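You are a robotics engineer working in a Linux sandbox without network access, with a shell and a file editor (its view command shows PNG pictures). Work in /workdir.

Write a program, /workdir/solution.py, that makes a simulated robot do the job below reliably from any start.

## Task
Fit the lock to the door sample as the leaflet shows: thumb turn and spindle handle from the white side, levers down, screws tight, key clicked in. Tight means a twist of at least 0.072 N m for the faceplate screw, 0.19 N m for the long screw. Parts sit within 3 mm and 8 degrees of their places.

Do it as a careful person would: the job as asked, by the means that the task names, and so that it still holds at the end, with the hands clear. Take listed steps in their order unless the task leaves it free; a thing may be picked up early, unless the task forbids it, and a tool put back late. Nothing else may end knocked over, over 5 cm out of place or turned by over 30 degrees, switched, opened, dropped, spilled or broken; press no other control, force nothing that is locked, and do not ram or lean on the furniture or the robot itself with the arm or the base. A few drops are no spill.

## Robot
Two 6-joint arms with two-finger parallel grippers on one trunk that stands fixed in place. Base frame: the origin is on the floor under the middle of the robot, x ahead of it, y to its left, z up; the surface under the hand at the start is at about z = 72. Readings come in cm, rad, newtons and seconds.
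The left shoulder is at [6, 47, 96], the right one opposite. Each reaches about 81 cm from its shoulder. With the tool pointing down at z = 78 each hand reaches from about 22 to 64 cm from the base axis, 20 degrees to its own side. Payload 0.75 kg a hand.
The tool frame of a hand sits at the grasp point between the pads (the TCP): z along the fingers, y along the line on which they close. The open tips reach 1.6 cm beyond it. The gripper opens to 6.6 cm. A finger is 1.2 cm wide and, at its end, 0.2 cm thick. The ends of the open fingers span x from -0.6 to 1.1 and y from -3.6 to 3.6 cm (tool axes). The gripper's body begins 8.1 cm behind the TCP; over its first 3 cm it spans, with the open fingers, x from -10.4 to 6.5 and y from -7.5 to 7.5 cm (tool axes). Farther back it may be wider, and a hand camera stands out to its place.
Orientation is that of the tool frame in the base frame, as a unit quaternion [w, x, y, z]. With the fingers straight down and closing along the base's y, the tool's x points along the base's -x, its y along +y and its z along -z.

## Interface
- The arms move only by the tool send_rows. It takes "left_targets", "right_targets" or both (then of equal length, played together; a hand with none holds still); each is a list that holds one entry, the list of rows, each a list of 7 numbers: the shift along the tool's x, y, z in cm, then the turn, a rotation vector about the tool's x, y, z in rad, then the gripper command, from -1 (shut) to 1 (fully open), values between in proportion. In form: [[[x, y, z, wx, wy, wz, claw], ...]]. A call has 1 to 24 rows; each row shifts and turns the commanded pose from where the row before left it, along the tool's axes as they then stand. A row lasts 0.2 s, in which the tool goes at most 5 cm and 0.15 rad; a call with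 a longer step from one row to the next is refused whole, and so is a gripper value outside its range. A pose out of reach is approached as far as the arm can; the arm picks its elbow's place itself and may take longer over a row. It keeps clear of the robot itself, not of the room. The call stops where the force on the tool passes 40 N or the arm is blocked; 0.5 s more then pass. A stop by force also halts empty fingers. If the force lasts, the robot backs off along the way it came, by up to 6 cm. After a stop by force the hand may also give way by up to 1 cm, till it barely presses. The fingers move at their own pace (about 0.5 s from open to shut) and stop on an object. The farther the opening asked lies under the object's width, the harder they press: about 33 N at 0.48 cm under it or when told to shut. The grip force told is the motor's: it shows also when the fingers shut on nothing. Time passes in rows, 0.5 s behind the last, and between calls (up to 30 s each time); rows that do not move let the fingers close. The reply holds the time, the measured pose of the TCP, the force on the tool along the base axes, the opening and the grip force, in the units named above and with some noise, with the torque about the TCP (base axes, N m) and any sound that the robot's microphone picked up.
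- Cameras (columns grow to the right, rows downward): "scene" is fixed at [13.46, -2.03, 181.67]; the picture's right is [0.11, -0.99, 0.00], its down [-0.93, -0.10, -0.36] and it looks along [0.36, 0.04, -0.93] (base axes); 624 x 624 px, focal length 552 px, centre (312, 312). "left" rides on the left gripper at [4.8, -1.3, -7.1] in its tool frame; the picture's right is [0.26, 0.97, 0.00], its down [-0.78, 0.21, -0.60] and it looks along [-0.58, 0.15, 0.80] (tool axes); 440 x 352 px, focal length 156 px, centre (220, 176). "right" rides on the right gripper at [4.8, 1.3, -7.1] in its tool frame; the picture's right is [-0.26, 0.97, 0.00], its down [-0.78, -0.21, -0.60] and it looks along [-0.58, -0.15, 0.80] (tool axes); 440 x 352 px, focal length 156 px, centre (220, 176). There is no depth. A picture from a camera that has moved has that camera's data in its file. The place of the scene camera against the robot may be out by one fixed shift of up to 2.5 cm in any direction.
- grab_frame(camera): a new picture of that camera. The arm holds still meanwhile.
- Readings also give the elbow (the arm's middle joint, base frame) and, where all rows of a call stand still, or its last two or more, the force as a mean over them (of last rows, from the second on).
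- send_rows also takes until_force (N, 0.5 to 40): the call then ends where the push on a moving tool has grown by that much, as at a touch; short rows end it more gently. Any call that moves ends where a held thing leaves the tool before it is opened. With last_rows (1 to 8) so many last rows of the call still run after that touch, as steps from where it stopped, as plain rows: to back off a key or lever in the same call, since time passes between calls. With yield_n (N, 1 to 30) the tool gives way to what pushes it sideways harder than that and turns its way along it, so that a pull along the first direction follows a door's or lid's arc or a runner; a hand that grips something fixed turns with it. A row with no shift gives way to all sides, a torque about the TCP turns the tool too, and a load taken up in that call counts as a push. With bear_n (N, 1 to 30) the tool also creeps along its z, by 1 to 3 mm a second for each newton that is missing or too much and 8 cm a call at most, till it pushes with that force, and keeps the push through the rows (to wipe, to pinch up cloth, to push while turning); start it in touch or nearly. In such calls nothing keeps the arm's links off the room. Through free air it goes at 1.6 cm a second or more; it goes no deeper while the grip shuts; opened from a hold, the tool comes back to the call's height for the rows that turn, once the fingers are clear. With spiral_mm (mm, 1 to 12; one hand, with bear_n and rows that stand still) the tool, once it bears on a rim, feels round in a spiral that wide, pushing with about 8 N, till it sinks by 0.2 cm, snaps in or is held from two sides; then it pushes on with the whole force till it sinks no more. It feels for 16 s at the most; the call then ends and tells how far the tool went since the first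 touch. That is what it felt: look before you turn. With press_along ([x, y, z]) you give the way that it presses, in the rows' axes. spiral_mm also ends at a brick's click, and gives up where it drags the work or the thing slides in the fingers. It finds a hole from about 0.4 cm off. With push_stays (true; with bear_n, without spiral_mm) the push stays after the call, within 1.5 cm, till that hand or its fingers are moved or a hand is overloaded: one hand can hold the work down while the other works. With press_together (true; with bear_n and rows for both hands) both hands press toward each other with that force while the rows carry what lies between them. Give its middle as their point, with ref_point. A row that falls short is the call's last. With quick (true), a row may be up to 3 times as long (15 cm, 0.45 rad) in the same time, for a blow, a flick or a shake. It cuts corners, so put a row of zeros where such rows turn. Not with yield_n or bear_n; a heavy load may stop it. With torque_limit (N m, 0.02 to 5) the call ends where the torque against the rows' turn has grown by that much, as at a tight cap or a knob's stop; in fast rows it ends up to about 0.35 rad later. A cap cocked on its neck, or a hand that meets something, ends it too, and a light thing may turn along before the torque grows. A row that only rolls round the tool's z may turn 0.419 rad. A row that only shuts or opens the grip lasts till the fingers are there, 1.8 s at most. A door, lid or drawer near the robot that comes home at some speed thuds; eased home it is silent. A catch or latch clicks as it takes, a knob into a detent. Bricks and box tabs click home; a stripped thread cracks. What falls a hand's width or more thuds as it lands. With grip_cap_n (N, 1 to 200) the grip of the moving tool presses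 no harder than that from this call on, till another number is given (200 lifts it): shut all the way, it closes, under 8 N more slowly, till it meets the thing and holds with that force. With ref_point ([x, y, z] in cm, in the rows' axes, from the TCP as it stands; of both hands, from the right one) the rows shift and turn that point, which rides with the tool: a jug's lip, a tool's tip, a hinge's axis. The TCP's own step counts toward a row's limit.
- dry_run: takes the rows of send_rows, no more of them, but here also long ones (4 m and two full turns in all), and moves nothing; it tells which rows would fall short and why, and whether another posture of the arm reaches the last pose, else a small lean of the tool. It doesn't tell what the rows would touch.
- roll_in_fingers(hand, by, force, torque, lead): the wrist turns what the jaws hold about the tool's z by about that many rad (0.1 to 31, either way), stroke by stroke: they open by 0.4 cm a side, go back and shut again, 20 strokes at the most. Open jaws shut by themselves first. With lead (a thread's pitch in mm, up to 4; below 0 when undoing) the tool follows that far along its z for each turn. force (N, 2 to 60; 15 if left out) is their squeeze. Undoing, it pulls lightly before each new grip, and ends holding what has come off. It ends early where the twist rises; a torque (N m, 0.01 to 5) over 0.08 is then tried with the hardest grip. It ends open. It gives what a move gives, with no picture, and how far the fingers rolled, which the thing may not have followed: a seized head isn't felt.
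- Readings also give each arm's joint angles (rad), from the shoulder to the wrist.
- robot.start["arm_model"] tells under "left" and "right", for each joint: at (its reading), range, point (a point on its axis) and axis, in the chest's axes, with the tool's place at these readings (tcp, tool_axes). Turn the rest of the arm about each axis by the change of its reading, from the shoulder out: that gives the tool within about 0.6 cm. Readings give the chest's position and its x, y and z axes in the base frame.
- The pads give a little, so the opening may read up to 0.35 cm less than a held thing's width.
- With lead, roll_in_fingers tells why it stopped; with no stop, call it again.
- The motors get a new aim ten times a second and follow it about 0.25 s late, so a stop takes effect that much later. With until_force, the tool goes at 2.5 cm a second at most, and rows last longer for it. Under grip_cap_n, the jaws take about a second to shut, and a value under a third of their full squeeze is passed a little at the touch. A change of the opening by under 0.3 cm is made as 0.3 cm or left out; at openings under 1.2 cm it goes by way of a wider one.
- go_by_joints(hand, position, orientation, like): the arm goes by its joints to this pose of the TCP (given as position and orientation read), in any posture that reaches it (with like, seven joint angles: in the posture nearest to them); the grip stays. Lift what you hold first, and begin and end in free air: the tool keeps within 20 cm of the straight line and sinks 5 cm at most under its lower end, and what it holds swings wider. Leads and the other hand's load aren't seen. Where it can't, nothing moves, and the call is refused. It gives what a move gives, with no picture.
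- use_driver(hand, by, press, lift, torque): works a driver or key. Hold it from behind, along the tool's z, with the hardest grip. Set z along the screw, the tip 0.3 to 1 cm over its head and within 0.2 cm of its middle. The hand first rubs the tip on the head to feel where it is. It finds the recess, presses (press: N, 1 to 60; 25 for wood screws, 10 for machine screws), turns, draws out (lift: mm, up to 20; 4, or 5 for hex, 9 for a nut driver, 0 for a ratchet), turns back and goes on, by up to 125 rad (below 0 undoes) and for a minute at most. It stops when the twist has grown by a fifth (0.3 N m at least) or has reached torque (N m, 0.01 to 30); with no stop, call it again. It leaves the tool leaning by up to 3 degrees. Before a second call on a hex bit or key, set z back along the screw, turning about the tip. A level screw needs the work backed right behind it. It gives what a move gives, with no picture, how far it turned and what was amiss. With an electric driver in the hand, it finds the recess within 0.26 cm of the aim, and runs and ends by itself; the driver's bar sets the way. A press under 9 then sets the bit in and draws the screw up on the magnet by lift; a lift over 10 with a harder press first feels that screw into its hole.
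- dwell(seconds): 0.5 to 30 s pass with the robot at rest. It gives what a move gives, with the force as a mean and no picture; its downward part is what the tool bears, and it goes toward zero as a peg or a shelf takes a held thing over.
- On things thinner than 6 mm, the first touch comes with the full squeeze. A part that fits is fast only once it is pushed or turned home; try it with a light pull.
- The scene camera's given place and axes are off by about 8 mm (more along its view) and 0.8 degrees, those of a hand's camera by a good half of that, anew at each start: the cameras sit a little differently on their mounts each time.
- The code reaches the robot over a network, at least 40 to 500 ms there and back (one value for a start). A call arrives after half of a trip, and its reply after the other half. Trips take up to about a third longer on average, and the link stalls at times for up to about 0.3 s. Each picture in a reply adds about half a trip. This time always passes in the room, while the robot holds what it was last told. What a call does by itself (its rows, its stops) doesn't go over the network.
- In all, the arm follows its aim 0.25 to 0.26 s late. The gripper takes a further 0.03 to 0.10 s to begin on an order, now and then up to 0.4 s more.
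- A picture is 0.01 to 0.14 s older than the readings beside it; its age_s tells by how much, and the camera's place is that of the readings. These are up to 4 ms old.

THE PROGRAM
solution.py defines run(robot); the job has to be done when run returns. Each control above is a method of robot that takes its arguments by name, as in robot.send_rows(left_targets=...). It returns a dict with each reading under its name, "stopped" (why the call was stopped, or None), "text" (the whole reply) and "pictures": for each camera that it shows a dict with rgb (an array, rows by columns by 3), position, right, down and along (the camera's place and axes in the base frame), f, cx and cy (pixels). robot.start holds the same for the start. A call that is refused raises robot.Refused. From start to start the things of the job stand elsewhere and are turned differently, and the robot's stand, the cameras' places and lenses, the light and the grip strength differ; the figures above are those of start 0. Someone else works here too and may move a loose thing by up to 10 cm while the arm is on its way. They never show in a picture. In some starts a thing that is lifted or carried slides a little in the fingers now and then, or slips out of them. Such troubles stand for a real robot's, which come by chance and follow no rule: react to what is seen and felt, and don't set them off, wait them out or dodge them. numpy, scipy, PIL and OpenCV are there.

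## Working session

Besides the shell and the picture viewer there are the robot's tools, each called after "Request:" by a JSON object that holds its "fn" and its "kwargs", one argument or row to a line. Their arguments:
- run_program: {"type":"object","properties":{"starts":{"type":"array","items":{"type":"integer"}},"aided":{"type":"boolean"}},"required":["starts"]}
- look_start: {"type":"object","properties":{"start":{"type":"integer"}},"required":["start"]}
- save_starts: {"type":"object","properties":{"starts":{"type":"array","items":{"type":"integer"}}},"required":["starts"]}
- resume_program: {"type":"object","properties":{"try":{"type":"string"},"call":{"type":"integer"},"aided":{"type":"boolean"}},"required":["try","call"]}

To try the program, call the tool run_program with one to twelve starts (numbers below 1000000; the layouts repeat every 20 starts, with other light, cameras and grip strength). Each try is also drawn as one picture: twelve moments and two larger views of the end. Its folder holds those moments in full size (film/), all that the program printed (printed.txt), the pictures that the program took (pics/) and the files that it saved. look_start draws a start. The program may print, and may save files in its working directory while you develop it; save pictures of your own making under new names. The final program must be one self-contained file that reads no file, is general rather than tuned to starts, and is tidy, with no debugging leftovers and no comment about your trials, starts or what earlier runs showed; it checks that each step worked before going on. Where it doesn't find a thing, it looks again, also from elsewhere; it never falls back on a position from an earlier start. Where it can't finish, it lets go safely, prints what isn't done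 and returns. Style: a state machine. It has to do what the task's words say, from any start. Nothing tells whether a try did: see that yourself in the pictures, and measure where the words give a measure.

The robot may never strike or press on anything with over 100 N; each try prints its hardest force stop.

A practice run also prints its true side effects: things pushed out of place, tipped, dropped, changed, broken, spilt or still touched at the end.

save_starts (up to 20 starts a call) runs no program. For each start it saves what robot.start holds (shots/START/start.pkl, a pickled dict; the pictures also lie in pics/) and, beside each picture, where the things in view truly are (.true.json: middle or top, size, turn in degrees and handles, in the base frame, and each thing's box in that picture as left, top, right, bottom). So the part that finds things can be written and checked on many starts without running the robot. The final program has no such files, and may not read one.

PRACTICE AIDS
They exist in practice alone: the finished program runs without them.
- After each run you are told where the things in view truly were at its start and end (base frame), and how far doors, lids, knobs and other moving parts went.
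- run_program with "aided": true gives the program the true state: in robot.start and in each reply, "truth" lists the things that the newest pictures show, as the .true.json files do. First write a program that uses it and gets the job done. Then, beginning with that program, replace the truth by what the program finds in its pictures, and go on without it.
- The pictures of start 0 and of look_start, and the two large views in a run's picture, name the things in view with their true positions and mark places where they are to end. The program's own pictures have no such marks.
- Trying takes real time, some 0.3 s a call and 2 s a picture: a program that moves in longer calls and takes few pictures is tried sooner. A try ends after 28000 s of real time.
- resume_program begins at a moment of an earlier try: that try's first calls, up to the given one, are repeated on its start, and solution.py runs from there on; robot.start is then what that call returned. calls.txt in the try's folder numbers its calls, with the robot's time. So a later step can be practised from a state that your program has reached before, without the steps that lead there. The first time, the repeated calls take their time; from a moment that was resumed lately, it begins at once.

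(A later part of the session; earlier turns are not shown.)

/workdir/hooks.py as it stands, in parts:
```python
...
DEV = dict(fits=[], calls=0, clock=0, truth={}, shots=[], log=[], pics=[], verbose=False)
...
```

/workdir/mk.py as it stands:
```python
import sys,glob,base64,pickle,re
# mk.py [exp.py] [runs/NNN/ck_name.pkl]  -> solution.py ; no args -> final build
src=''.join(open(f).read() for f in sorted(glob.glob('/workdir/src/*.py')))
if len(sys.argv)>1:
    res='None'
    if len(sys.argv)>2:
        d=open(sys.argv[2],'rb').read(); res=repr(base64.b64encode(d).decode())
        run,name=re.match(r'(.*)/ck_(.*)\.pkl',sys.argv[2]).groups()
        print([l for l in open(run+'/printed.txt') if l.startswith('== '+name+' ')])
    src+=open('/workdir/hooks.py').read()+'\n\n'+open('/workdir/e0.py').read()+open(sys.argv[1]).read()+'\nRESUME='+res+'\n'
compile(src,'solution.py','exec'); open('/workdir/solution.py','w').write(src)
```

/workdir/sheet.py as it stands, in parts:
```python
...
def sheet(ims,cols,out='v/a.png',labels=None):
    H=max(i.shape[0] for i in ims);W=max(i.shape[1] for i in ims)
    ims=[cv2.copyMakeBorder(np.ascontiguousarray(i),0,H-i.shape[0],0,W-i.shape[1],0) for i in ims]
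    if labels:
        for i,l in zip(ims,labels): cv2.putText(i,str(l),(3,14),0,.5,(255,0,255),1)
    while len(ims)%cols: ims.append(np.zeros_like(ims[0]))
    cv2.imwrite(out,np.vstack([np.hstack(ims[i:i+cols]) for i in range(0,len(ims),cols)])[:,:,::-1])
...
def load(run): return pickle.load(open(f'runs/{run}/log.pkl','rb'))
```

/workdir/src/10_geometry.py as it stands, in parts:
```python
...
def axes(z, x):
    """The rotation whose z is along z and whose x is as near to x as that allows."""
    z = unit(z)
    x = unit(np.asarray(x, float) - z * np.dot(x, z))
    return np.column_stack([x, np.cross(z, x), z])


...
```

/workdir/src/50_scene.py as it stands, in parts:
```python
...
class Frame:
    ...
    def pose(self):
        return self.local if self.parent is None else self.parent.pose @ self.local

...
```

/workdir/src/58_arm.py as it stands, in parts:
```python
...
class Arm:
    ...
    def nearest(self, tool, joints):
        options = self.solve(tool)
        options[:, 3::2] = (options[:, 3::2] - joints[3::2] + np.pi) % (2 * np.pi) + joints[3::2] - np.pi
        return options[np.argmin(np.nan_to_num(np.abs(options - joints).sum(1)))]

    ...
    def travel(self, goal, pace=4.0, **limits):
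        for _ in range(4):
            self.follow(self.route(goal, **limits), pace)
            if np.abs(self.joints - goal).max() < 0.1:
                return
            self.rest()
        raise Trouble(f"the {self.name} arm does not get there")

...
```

View /workdir/start0/pics/000_scene.png

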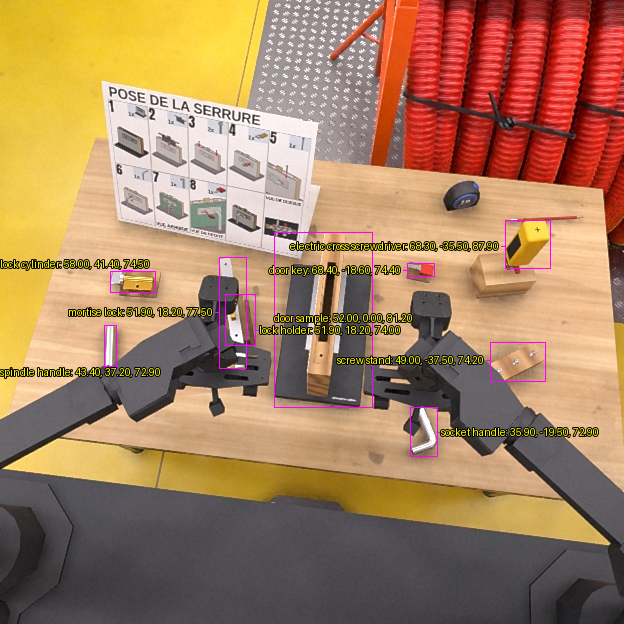

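```bash
cd /workdir && ls shots/0 shots/0/pics; python3 -c "
import json,glob
for f in sorted(glob.glob('shots/0/pics/*scene*.true.json')):
    d=json.load(open(f))
    for t in (d if isinstance(d,list) else d.get('things',d)): print(json.dumps(t)[:420])
"; cat dev.py sheet.py t_p.py ld.py; du -sh runs; df -h /workdir | tail -1
```

```text
shots/0:
pics
start.pkl

shots/0/pics:
000_left.json
000_left.png
000_left.true.json
000_right.json
000_right.png
000_right.true.json
000_scene.json
000_scene.png
000_scene.true.json
{"name": "mortise lock", "centre": [51.9, 18.2, 77.5], "size": [2.2, 23.0, 9.5], "yaw": -72.0, "tilt": 0, "foot_top_z": [72.8, 82.3], "box": [219, 257, 246, 368]}
{"name": "lock cylinder", "centre": [58.0, 41.4, 74.5], "size": [2.5, 4.0, 9.0], "yaw": -154.0, "tilt": 90, "foot_top_z": [73.2, 75.8], "box": [110, 271, 155, 292]}
{"name": "spindle handle", "centre": [43.4, 37.2, 72.9], "size": [11.8, 1.9, 13.2], "yaw": 12.0, "tilt": 90, "foot_top_z": [72.0, 73.9], "box": [104, 325, 116, 366]}
{"name": "socket handle", "centre": [35.9, -19.5, 72.9], "size": [11.8, 1.9, 5.6], "yaw": 26.0, "tilt": 90, "foot_top_z": [72.0, 73.9], "box": [410, 407, 437, 456]}
{"name": "door key", "centre": [68.4, -18.6, 74.4], "size": [0.8, 2.5, 5.5], "yaw": -98.0, "tilt": 90, "foot_top_z": [74.0, 74.8], "box": [407, 263, 434, 276]}
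{"name": "door sample", "centre": [52.0, 0.0, 81.2], "size": [17.0, 29.0, 18.5], "yaw": -90.0, "tilt": 0, "foot_top_z": [72.0, 90.5], "box": [274, 232, 372, 407]}
{"name": "lock holder", "centre": [51.9, 18.2, 74.0], "size": [6.0, 10.0, 4.0], "yaw": -72.0, "tilt": 0, "foot_top_z": [72.0, 76.0], "box": [225, 294, 255, 345]}
{"name": "screw stand", "centre": [49.0, -37.5, 74.2], "size": [12.0, 4.0, 4.5], "yaw": -57.0, "tilt": 0, "foot_top_z": [72.0, 76.5], "box": [490, 342, 545, 381]}
{"name": "electric cross screwdriver", "centre": [68.3, -35.5, 87.9], "size": [4.2, 4.2, 13.4], "yaw": -77.0, "tilt": 0, "foot_top_z": [81.2, 94.6], "box": [505, 220, 550, 268]}
import glob,pickle,time,sys,os
for f in sorted(glob.glob('/workdir/src/[1-5]*.py')): exec(compile(open(f).read(),f,'exec'))
np.set_printoptions(precision=3, suppress=True, linewidth=170)
from sheet import *
def campose(p):
    R=np.column_stack([p['right'],p['down'],p['along']]); u,_,vt=np.linalg.svd(R); return pose(p['position'],u@vt)
def overlay(pic,items,s=3,box=None,pad=12):
    S=[Sighting(pic,sh,T) for sh,T in items]
    px=np.vstack([x.pixels for x in S]+[np.zeros((0,2))])
    H,W=pic.free.shape
    if box is None: box=(0,0,W,H) if len(px)==0 else (max(0,int(px[:,0].min())-pad),max(0,int(px[:,1].min())-pad),min(W,int(px[:,0].max())+pad),min(H,int(px[:,1].max())+pad))
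    if s>20: s=s/max(box[2]-box[0],box[3]-box[1])
    im=crop(pic.rgb.astype(np.uint8),*box,s)
    for x in S:
        if len(x.pixels)==0: continue
        o,c=x.measure(2)
        for (u,v),oo,cc in zip(x.pixels,o,c):
            cv2.circle(im,(int(((u-box[0]+.5)*s-.5)*8),int(((v-box[1]+.5)*s-.5)*8)),8,(0,255,0) if abs(oo)<.8 and cc>.4 else (255,0,255),-1,cv2.LINE_AA,3)
    return im
def bundle(build,P,names,obs,iters=6,sig=.15,poses=True):
    """obs: list of dict(pic,pose,cov,[args]); fits params and poses"""
    P=dict(P); P0=dict(P)
    for it in range(iters):
        n=len(names); A=np.eye(n)/sig**2; b=np.array([(P0[k]-P[k])/sig**2 for k in names]); keep=[]; cache={}
        reach=[4,3,3,2][min(it,3)]
        for o in obs:
            a=o.get('args',())
            if a not in cache: cache[a]=(build(P,*a),[build({**P,k:P[k]+1e-4},*a) for k in names])
            sh,alt=cache[a]; T=o['pose']; S=Sighting(o['pic'],sh,T,o.get('solids',()))
            if len(S.index)<10: continue
            off,cl=S.measure(reach); eye=place(inverse(T),o['pic'].eye); base=sh.edges_from(eye)[0]
            Jp=np.zeros((len(off),n))
            for k,s2 in enumerate(alt):
                r=s2.edges_from(eye)[0]
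                if len(r)==len(base): Jp[:,k]=(S.across[:,:3]*((r[S.index,:3]-base[S.index,:3])@T[:3,:3].T)).sum(1)/1e-4
            w=S.weights*cl/(1+(off/(.3*reach))**2)
            pr=np.linalg.inv(o['cov']); H=S.across.T@(S.across*w[:,None])+pr; B=S.across.T@(Jp*w[:,None]); g=S.across.T@(w*off)+pr@difference(o.get('guess',T),T)
            A+=Jp.T@(Jp*w[:,None])-B.T@np.linalg.solve(H,B); b+=Jp.T@(w*off)-B.T@np.linalg.solve(H,g); keep.append((o,H,B,g))
            o['support']=np.average(cl*np.exp(-.5*(off/.8)**2),weights=S.weights)
        d=np.linalg.solve(A,b)
        for k,x in zip(names,d): P[k]+=x
        for o,H,B,g in keep: o['pose']=nudged(o['pose'],np.linalg.solve(H,g-B@d))
    sd=np.sqrt(np.diag(np.linalg.inv(A)))
    print(' '.join('%s=%.3f(%.3f)'%(k,P[k],s) for k,s in zip(names,sd)))
    print('support',np.array([o.get('support',0) for o in obs]).round(2))
    return P

def fitpics(run,name=None,ns=None):
    out=[]
    for d in pickle.load(open(glob.glob('runs/%03d*'%run if isinstance(run,int) else 'runs/'+run)[0]+'/fits.pkl','rb')):
        if (name and d['name']!=name) or (ns is not None and d['n'] not in ns): continue
        if d['rgb'].ndim<3: d['rgb']=cv2.imdecode(d['rgb'],1)
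        p=Picture(dict(rgb=d['rgb'],f=d.get('f',156),cx=220,cy=176),d['camera']); p.free=np.unpackbits(d['free']).reshape(352,440).astype(bool)
        out.append({**d,'pic':p})
    return out

def fit_shape(picture,shape,guess,cov,solids=()):
    f=Fitting([picture],[solids],shape,guess,cov).best(); f.pose=f.poses[0]; return f
import pickle,cv2,numpy as np
def sheet(ims,cols,out='v/a.png',labels=None):
    H=max(i.shape[0] for i in ims);W=max(i.shape[1] for i in ims)
    ims=[cv2.copyMakeBorder(np.ascontiguousarray(i),0,H-i.shape[0],0,W-i.shape[1],0) for i in ims]
    if labels:
        for i,l in zip(ims,labels): cv2.putText(i,str(l),(3,14),0,.5,(255,0,255),1)
    while len(ims)%cols: ims.append(np.zeros_like(ims[0]))
    cv2.imwrite(out,np.vstack([np.hstack(ims[i:i+cols]) for i in range(0,len(ims),cols)])[:,:,::-1])
def crop(im,x0,y0,x1,y1,s): return cv2.resize(im[y0:y1,x0:x1],None,fx=s,fy=s,interpolation=cv2.INTER_CUBIC)
def load(run): return pickle.load(open(f'runs/{run}/log.pkl','rb'))
from dev import *
from lay import LAY
for f in ('src/60_grasps.py','src/70_job.py'): exec(compile(open(f).read(),f,'exec'))
class R:
    def __init__(s,n): s.start=pickle.load(open('shots/%d/start.pkl'%n,'rb'))
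def tp(T,name):
    t = T[name]; c = np.array(t['centre'], float); R = turn(Z * (t['yaw'] + 90) * DEG)
    if name == 'lock cylinder':
        R = turn(Z * (T['cylinder rest']['yaw'] + 90 if 'cylinder rest' in T else YAW) * DEG); return pose(c + R @ [.5, -1.3, 0], R)
    if name == 'door key': return pose(c + R @ [0, .15, 0], R)
    if name == 'spindle handle': return pose(c, turn(Z * t['yaw'] * DEG) @ turn(-Y * np.pi / 2)) @ pose((0, 1, 4.95))
    if name == 'socket handle': return pose(c, turn(Z * (t['yaw'] + 180) * DEG) @ turn(Y * np.pi / 2)) @ pose((0, -2.8, 4.95))
    c[2] = {'mortise lock': 80.3, 'electric cross screwdriver': 72.6, 'screw stand': 76.5}.get(name, 72)
    return pose(c, R)
NAMES = {'door': 'door sample', 'lock': 'mortise lock', 'cylinder': 'lock cylinder', 'key': 'door key', 'driver': 'electric cross screwdriver', 'stand': 'screw stand', 'spindle': 'spindle handle', 'socket': 'socket handle'}
YAW=-25
def desc(where,g):
    a=(where@g)[:3,2]; return '%4.0f/%2.0f%s'%(np.degrees(np.arctan2(a[1],a[0])),np.degrees(np.arcsin(-a[2])),'u' if (where@g)[2,0]>0 else 'd')
if __name__=='__main__':
  for n in (map(int,sys.argv[1:]) if sys.argv[1:] else range(20)):
    t0=time.time(); b=Bench(R(n)); T=dict(LAY[n]); T.setdefault('door sample',dict(centre=[57,5,0],yaw=-90))
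    for a,nm in NAMES.items():
        if nm in T: b.note(getattr(b,a),tp(T,nm),.3,2)
    d=b.door; far=place(d.pose,(PILOT_X,0,0)); ex=max(np.hypot(*(far-a.shoulder[:3,3])[:2]) for a in b.scene.arms)-74.5
    if ex>1: d.local=shifted(d.local,-X*min(4.2,ex/.78))
    out=['%2d %2.0f %2.0f'%(n,*d.pose[:2,3])]
    C=[(b.left,Course(b.lock,d,[pose((0,0,DOOR_TOP))],-Z,(0,0,-7.4),7.1),6),
       (b.right,Course(b.screws[1],d,spun(pose((PILOT_X,0,DOOR_TOP+1.2))),-Z,(0,0,-2.4),1.2),2.5),
       (b.right,Course(b.driver,d,spun(pose((PILOT_X,0,DOOR_TOP))),-Z,(0,0,0),.9),8),
       (b.left,Course(b.cylinder,d,[pose((CYLINDER_X,0,HOLE_HEIGHT))],-Y,(-.8,-3.1,0),6.02),3),
       (b.right,Course(b.key,d,[pose((CYLINDER_X,-3.6,HOLE_HEIGHT))],Y,(0,2.6,0),2.1),3),
       (b.left,Course(b.spindle,d,[pose((SPINDLE_X,PLATE_FACE,HOLE_HEIGHT))],-Y,(0,-7.6,0),7.6),5),
       (b.right,Course(b.socket,d,[pose((SPINDLE_X,-PLATE_FACE,HOLE_HEIGHT),turn(Z*np.pi))],Y,(0,0,0),1.76),5)]
    for arm,c,lift in C:
        p=c.part
        if not p.known: out.append('?'*18); continue
        e=c.rate(arm,p.grasps)[0]; r=rate(arm,p,p.grasps,[shifted(p.pose,lift*Z),p.pose])[0]; k=best_of(r+e,1)
        if len(k): k=k[0]; out.append('%s %3.1f %3.1f'%(desc(p.pose,p.grasps[k]['pose']),r[k],e[k]))
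        else:
            row=relay(p,arm,p.grasps,r,arm,e)
            out.append('NONE %d %d'%(np.isfinite(r).sum(),np.isfinite(e).sum()) if row is None else 'R'+desc(p.pose,row[0]['pose'])+' '+'/'.join('%.1f'%g['width'] if p not in (b.spindle,b.socket) else '%.0f'%place(g['pose'],[.35,0,.4])[2] for g in row)+desc(c.place(0),row[2]['pose']))
    print('|'.join(out),'%.0fs'%(time.time()-t0))
  print([len(p.grasps) for p in (b.door,b.lock,b.cylinder,b.key,b.driver,b.screws[0],b.spindle,b.socket)])
import glob,sys
exec(''.join(open(f).read() for f in sorted(glob.glob('/workdir/src/*.py')))+open('/workdir/hooks.py').read(),globals())
def load_ck(p): return unpickle(open(p,'rb').read())['job']
790M	runs
/dev/vda        252G  2.3G   79G   3% /
```

```bash
cd /workdir && python3 -c "
from sheet import *
ims=[cv2.resize(cv2.imread('shots/%d/pics/000_scene.png'%s)[60:520,:,::-1],None,fx=.62,fy=.62,interpolation=cv2.INTER_AREA) for s in range(20)]
sheet(ims,4,labels=list(range(20)))
"; cat lay.py
```

```text
import json,glob,numpy as np
LAY=[]
for s in range(20):
    T={}
    for f in glob.glob('/workdir/shots/%d/pics/*.true.json'%s):
        d=json.load(open(f)); d=d['things'] if isinstance(d,dict) and 'things' in d else d
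        for t in d: T[t['name']]=t
    LAY.append(T)
if __name__=='__main__':
    for s,T in enumerate(LAY):
        def f(n,o=90):
            t=T.get(n); return '%3.0f %3.0f %4.0f'%(t['centre'][0],t['centre'][1],(t['yaw']+o+180)%360-180) if t else ' '*12
        print('%2d'%s,' | '.join([f('door sample')[:7],f('mortise lock'),f('lock cylinder'),f('cylinder rest')[7:],f('spindle handle',0),f('socket handle',0),f('door key'),f('screw stand'),f('electric cross screwdriver'),f('leaflet')]))
```

View /workdir/v/a.png

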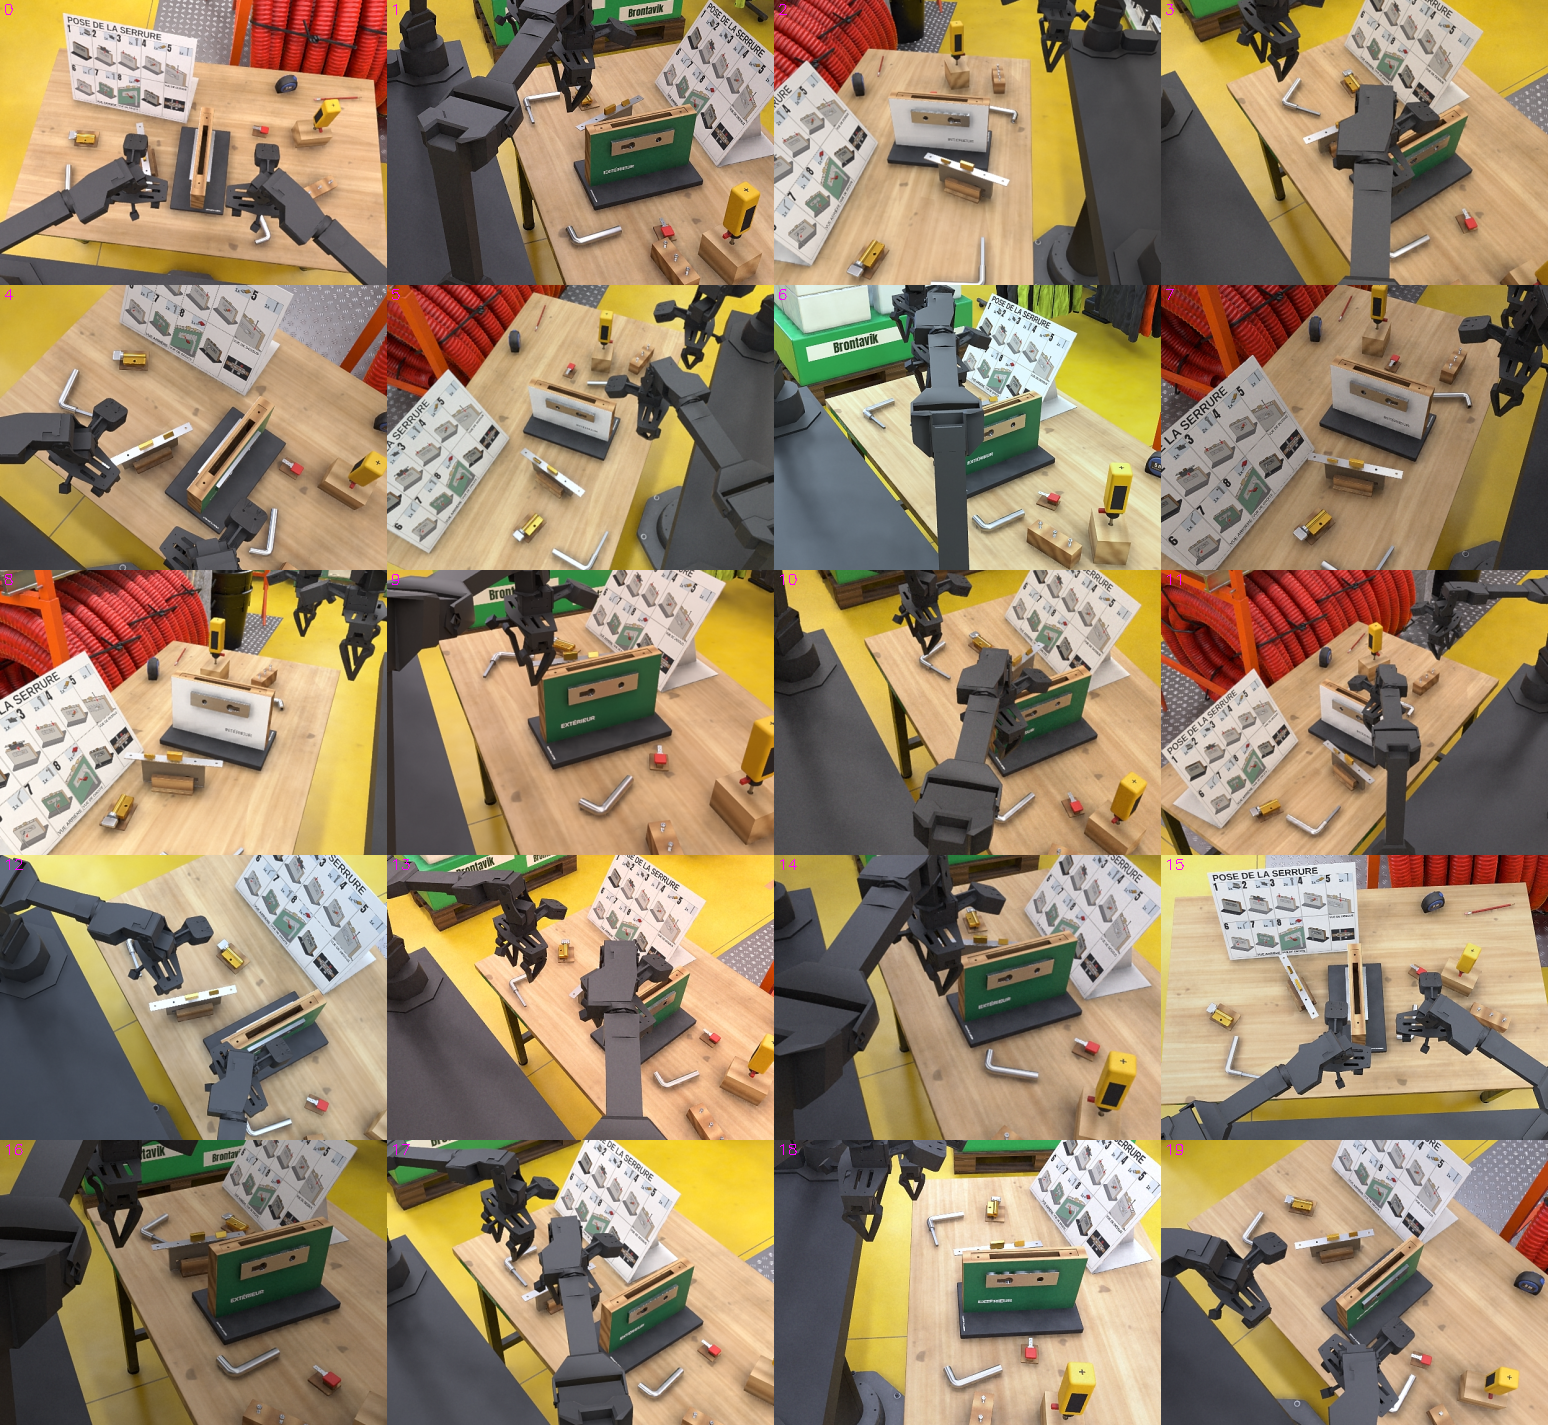

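```bash
cd /workdir && cat > e1.py <<'EOF'
def develop(job):
    DEV["fitlog"] = False
    for arm in job.scene.arms:
        for x, y, lean in ((36, 18, 0), (58, 27, 0.3), (38, 40, 0)):
            arm.travel(arm.nearest(pose((x, -y * arm.sense, 105), axes((lean, 0, -1), -X)), arm.joints))
            r = job.robot.grab_frame(camera=arm.name)
            DEV['log'].append(dict(arm=arm.name, reply={k: v for k, v in r.items() if k != 'text'}, joints=arm.joints, opening=arm.opening))
    DEV['log'].append(dict(start=job.robot.start, truth=DEV['truth']))
EOF
python3 mk.py e1.py
```

```text
(no output)
```

Request:
{"fn": "run_program", "kwargs": {
  "starts": [20,21,22,23],
  "aided": true
}}

```text
start 20: the program ran to its end; ended at 16 s after 12 calls; force stops 0; side effects: none; picture: runs/068_start20/film.png
truly, at the start (base frame, cm): mortise lock middle [51.9, 18.2, 77.5], turned -72.0 degrees; lock cylinder middle [58.0, 41.4, 74.5], turned -154.0 degrees; spindle handle middle [43.4, 37.2, 72.9], turned 12.0 degrees; socket handle middle [35.9, -19.5, 72.9], turned 26.0 degrees; door key middle [68.4, -18.6, 74.4], turned -98.0 degrees; lock holder middle [51.9, 18.2, 74.0], turned -72.0 degrees; door sample middle [52.0, 0.0, 81.2], turned -90.0 degrees; cylinder rest middle [58.5, 40.4, 73.0], turned -87.0 degrees
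truly, at the end (base frame, cm): mortise lock middle [51.9, 18.2, 77.5], turned -72.0 degrees; lock cylinder middle [58.0, 41.4, 74.5], turned -154.0 degrees; spindle handle middle [43.4, 37.2, 72.9], turned 12.0 degrees; socket handle middle [35.9, -19.5, 72.9], turned 26.0 degrees; screw stand middle [49.0, -37.5, 74.2], turned -57.0 degrees; electric cross screwdriver middle [68.3, -35.5, 87.9], turned -77.0 degrees; way bar (green end pushed in: it drives in; red: o middle [67.8, -35.6, 82.8], slid to 0.5 (shut -0.5, open 0.5); cylinder rest middle [58.5, 40.4, 73.0], turned -87.0 degrees; lock holder middle [51.9, 18.2, 74.0], turned -72.0 degrees; tool block middle [68.4, -35.5, 75.5], turned -77.0 degrees
truly, parts that move: way bar (green end pushed in: it drives in; red: o slides from -5 (shut) to 5 (open) mm: 5 at the start, 5 to 5 on the way, 5 at the end
  fit0 c0 l fingers 0.89/246 [0.68 -0.37 -0.25 | 0.1 -0.1 -0.5] chi 2.3
  fit1 c0 r fingers 0.90/255 [0.40 0.14 -0.03 | 0.1 -0.1 -0.2] chi 1.2
cpu 2

start 21: the program ran to its end; ended at 17 s after 12 calls; force stops 0; side effects: none; picture: runs/068_start21/film.png
truly, at the start (base frame, cm): mortise lock middle [51.2, 12.8, 77.5], turned -69.0 degrees; lock cylinder middle [49.5, 31.5, 74.5], turned -153.0 degrees; spindle handle middle [37.1, 30.6, 72.9], turned -2.0 degrees; socket handle middle [35.1, -19.9, 72.9], turned 4.0 degrees; door key middle [50.5, -25.0, 74.4], turned -93.0 degrees; faceplate screw middle [47.1, -31.7, 76.8], turned -81.0 degrees; faceplate screw middle [47.7, -35.7, 76.8], turned -81.0 degrees; long screw middle [48.3, -39.7, 75.4], turned -81.0 degrees; electric cross screwdriver middle [59.7, -37.1, 87.9], turned -76.0 degrees; lock holder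 middle [51.2, 12.8, 74.0], turned -69.0 degrees; screw stand middle [47.7, -35.7, 74.2], turned -81.0 degrees; key rest middle [50.5, -25.2, 73.0], turned -93.0 degrees; way bar (green end pushed in: it drives in; red: o middle [59.2, -37.2, 82.8], slid to 0.5 (shut -0.5, open 0.5); door sample middle [52.0, -5.0, 81.2], turned -90.0 degrees; cylinder rest middle [50.0, 30.6, 73.0], turned -86.0 degrees; tool block middle [59.8, -37.0, 75.5], turned -76.0 degrees
truly, at the end (base frame, cm): mortise lock middle [51.2, 12.8, 77.5], turned -69.0 degrees; lock cylinder middle [49.5, 31.5, 74.5], turned -153.0 degrees; spindle handle middle [37.1, 30.6, 72.9], turned -2.0 degrees; socket handle middle [35.1, -19.9, 72.9], turned 4.0 degrees; door key middle [50.5, -25.0, 74.4], turned -93.0 degrees; faceplate screw middle [47.1, -31.7, 76.8], turned -81.0 degrees; faceplate screw middle [47.7, -35.7, 76.8], turned -81.0 degrees; long screw middle [48.3, -39.7, 75.4], turned -81.0 degrees; electric cross screwdriver middle [59.7, -37.1, 87.9], turned -76.0 degrees; way bar (green end pushed in: it drives in; red: o middle [59.2, -37.2, 82.8], slid to 0.5 (shut -0.5, open 0.5); screw stand middle [47.7, -35.7, 74.2], turned -81.0 degrees; cylinder rest middle [50.0, 30.6, 73.0], turned -86.0 degrees; tool block middle [59.8, -37.0, 75.5], turned -76.0 degrees; key rest middle [50.5, -25.2, 73.0], turned -93.0 degrees; lock holder middle [51.2, 12.8, 74.0], turned -69.0 degrees
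truly, parts that move: way bar (green end pushed in: it drives in; red: o slides from -5 (shut) to 5 (open) mm: 5 at the start, 5 to 5 on the way, 5 at the end
  fit0 c0 l fingers 0.87/258 [-0.11 -0.57 -0.05 | 0.1 0.3 0.4] chi 1.9
  fit1 c0 r fingers 0.83/255 [0.65 0.34 0.01 | 0.2 -0.4 -0.3] chi 2.2
cpu 3

start 22: the program ran to its end; ended at 17 s after 12 calls; force stops 0; side effects: none; picture: runs/068_start22/film.png
truly, at the start (base frame, cm): mortise lock middle [48.0, 20.5, 77.5], turned -108.0 degrees; lock cylinder middle [66.7, 45.1, 74.5], turned -172.0 degrees; spindle handle middle [46.3, 42.5, 72.9], turned 5.0 degrees; socket handle middle [40.4, -14.0, 72.9], turned -10.0 degrees; door key middle [64.3, -18.7, 74.4], turned -83.0 degrees; faceplate screw middle [41.8, -29.1, 76.8], turned -82.0 degrees; faceplate screw middle [42.4, -33.1, 76.8], turned -82.0 degrees; long screw middle [43.0, -37.0, 75.4], turned -82.0 degrees; lock holder middle [48.0, 20.5, 74.0], turned -108.0 degrees; door sample middle [57.0, 5.0, 81.2], turned -90.0 degrees; screw stand middle [42.4, -33.1, 74.2], turned -82.0 degrees; electric cross screwdriver middle [57.9, -33.7, 87.9], turned -68.0 degrees
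truly, at the end (base frame, cm): mortise lock middle [48.0, 20.5, 77.5], turned -108.0 degrees; lock cylinder middle [66.7, 45.1, 74.5], turned -172.0 degrees; spindle handle middle [46.3, 42.5, 72.9], turned 5.0 degrees; socket handle middle [40.4, -14.0, 72.9], turned -10.0 degrees; door key middle [64.3, -18.7, 74.4], turned -83.0 degrees; faceplate screw middle [41.8, -29.1, 76.8], turned -82.0 degrees; faceplate screw middle [42.4, -33.1, 76.8], turned -82.0 degrees; long screw middle [43.0, -37.0, 75.4], turned -82.0 degrees; electric cross screwdriver middle [57.9, -33.7, 87.9], turned -68.0 degrees; way bar (green end pushed in: it drives in; red: o middle [57.5, -33.9, 82.8], slid to 0.5 (shut -0.5, open 0.5); screw stand middle [42.4, -33.1, 74.2], turned -82.0 degrees; electric cross screwdriver shaft middle [58.0, -33.7, 77.5], turned to -0.0 degrees (shut 0.0, open 360.0); tool block middle [58.0, -33.6, 75.5], turned -68.0 degrees; lock holder middle [48.0, 20.5, 74.0], turned -108.0 degrees; cylinder rest middle [66.9, 44.1, 73.0], turned -105.0 degrees
truly, parts that move: way bar (green end pushed in: it drives in; red: o slides from -5 (shut) to 5 (open) mm: 5 at the start, 5 to 5 on the way, 5 at the end; electric cross screwdriver shaft turns from 0 (shut) to 360 (open) degrees: -0 at the start, -0 to -0 on the way, -0 at the end
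  fit0 c0 l fingers 0.88/278 [-0.13 -0.13 0.10 | -0.1 -0.2 -0.3] chi 1.1
  fit1 c0 r fingers 0.87/256 [0.47 -0.07 -0.02 | 0.0 -0.5 0.1] chi 1.6
cpu 2

start 23: the program ran to its end; ended at 17 s after 12 calls; force stops 0; side effects: none; picture: runs/068_start23/film.png
truly, at the start (base frame, cm): mortise lock middle [48.0, 19.2, 77.5], turned -95.0 degrees; lock cylinder middle [62.9, 37.3, 74.5], turned -163.0 degrees; spindle handle middle [48.1, 39.8, 72.9], turned 34.0 degrees; socket handle middle [43.3, -14.2, 72.9], turned -6.0 degrees; door key middle [59.9, -18.6, 74.4], turned -107.0 degrees; lock holder middle [48.0, 19.2, 74.0], turned -95.0 degrees; door sample middle [57.0, 0.0, 81.2], turned -90.0 degrees; screw stand middle [44.4, -34.6, 74.2], turned -93.0 degrees; electric cross screwdriver middle [58.6, -39.6, 87.9], turned -96.0 degrees; key rest middle [59.9, -18.7, 73.0], turned -107.0 degrees; way bar (green end pushed in: it drives in; red: o middle [58.2, -39.5, 82.8], slid to 0.5 (shut -0.5, open 0.5)
truly, at the end (base frame, cm): mortise lock middle [48.0, 19.2, 77.5], turned -95.0 degrees; lock cylinder middle [62.9, 37.3, 74.5], turned -163.0 degrees; spindle handle middle [48.1, 39.8, 72.9], turned 34.0 degrees; socket handle middle [43.3, -14.2, 72.9], turned -6.0 degrees; door key middle [59.9, -18.6, 74.4], turned -107.0 degrees; electric cross screwdriver middle [58.6, -39.6, 87.9], turned -96.0 degrees; way bar (green end pushed in: it drives in; red: o middle [58.2, -39.5, 82.8], slid to 0.5 (shut -0.5, open 0.5); screw stand middle [44.4, -34.6, 74.2], turned -93.0 degrees; tool block middle [58.7, -39.6, 75.5], turned -96.0 degrees; lock holder middle [48.0, 19.2, 74.0], turned -95.0 degrees; cylinder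 rest middle [63.2, 36.3, 73.0], turned -96.0 degrees
truly, parts that move: way bar (green end pushed in: it drives in; red: o slides from -5 (shut) to 5 (open) mm: 5 at the start, 5 to 5 on the way, 5 at the end
  fit0 c0 l fingers 0.88/253 [0.19 0.10 -0.32 | 0.2 -0.1 -0.0] chi 1.1
  fit1 c0 r fingers 0.85/259 [-0.32 0.46 0.53 | 0.2 -0.4 0.2] chi 2.2
cpu 3
```

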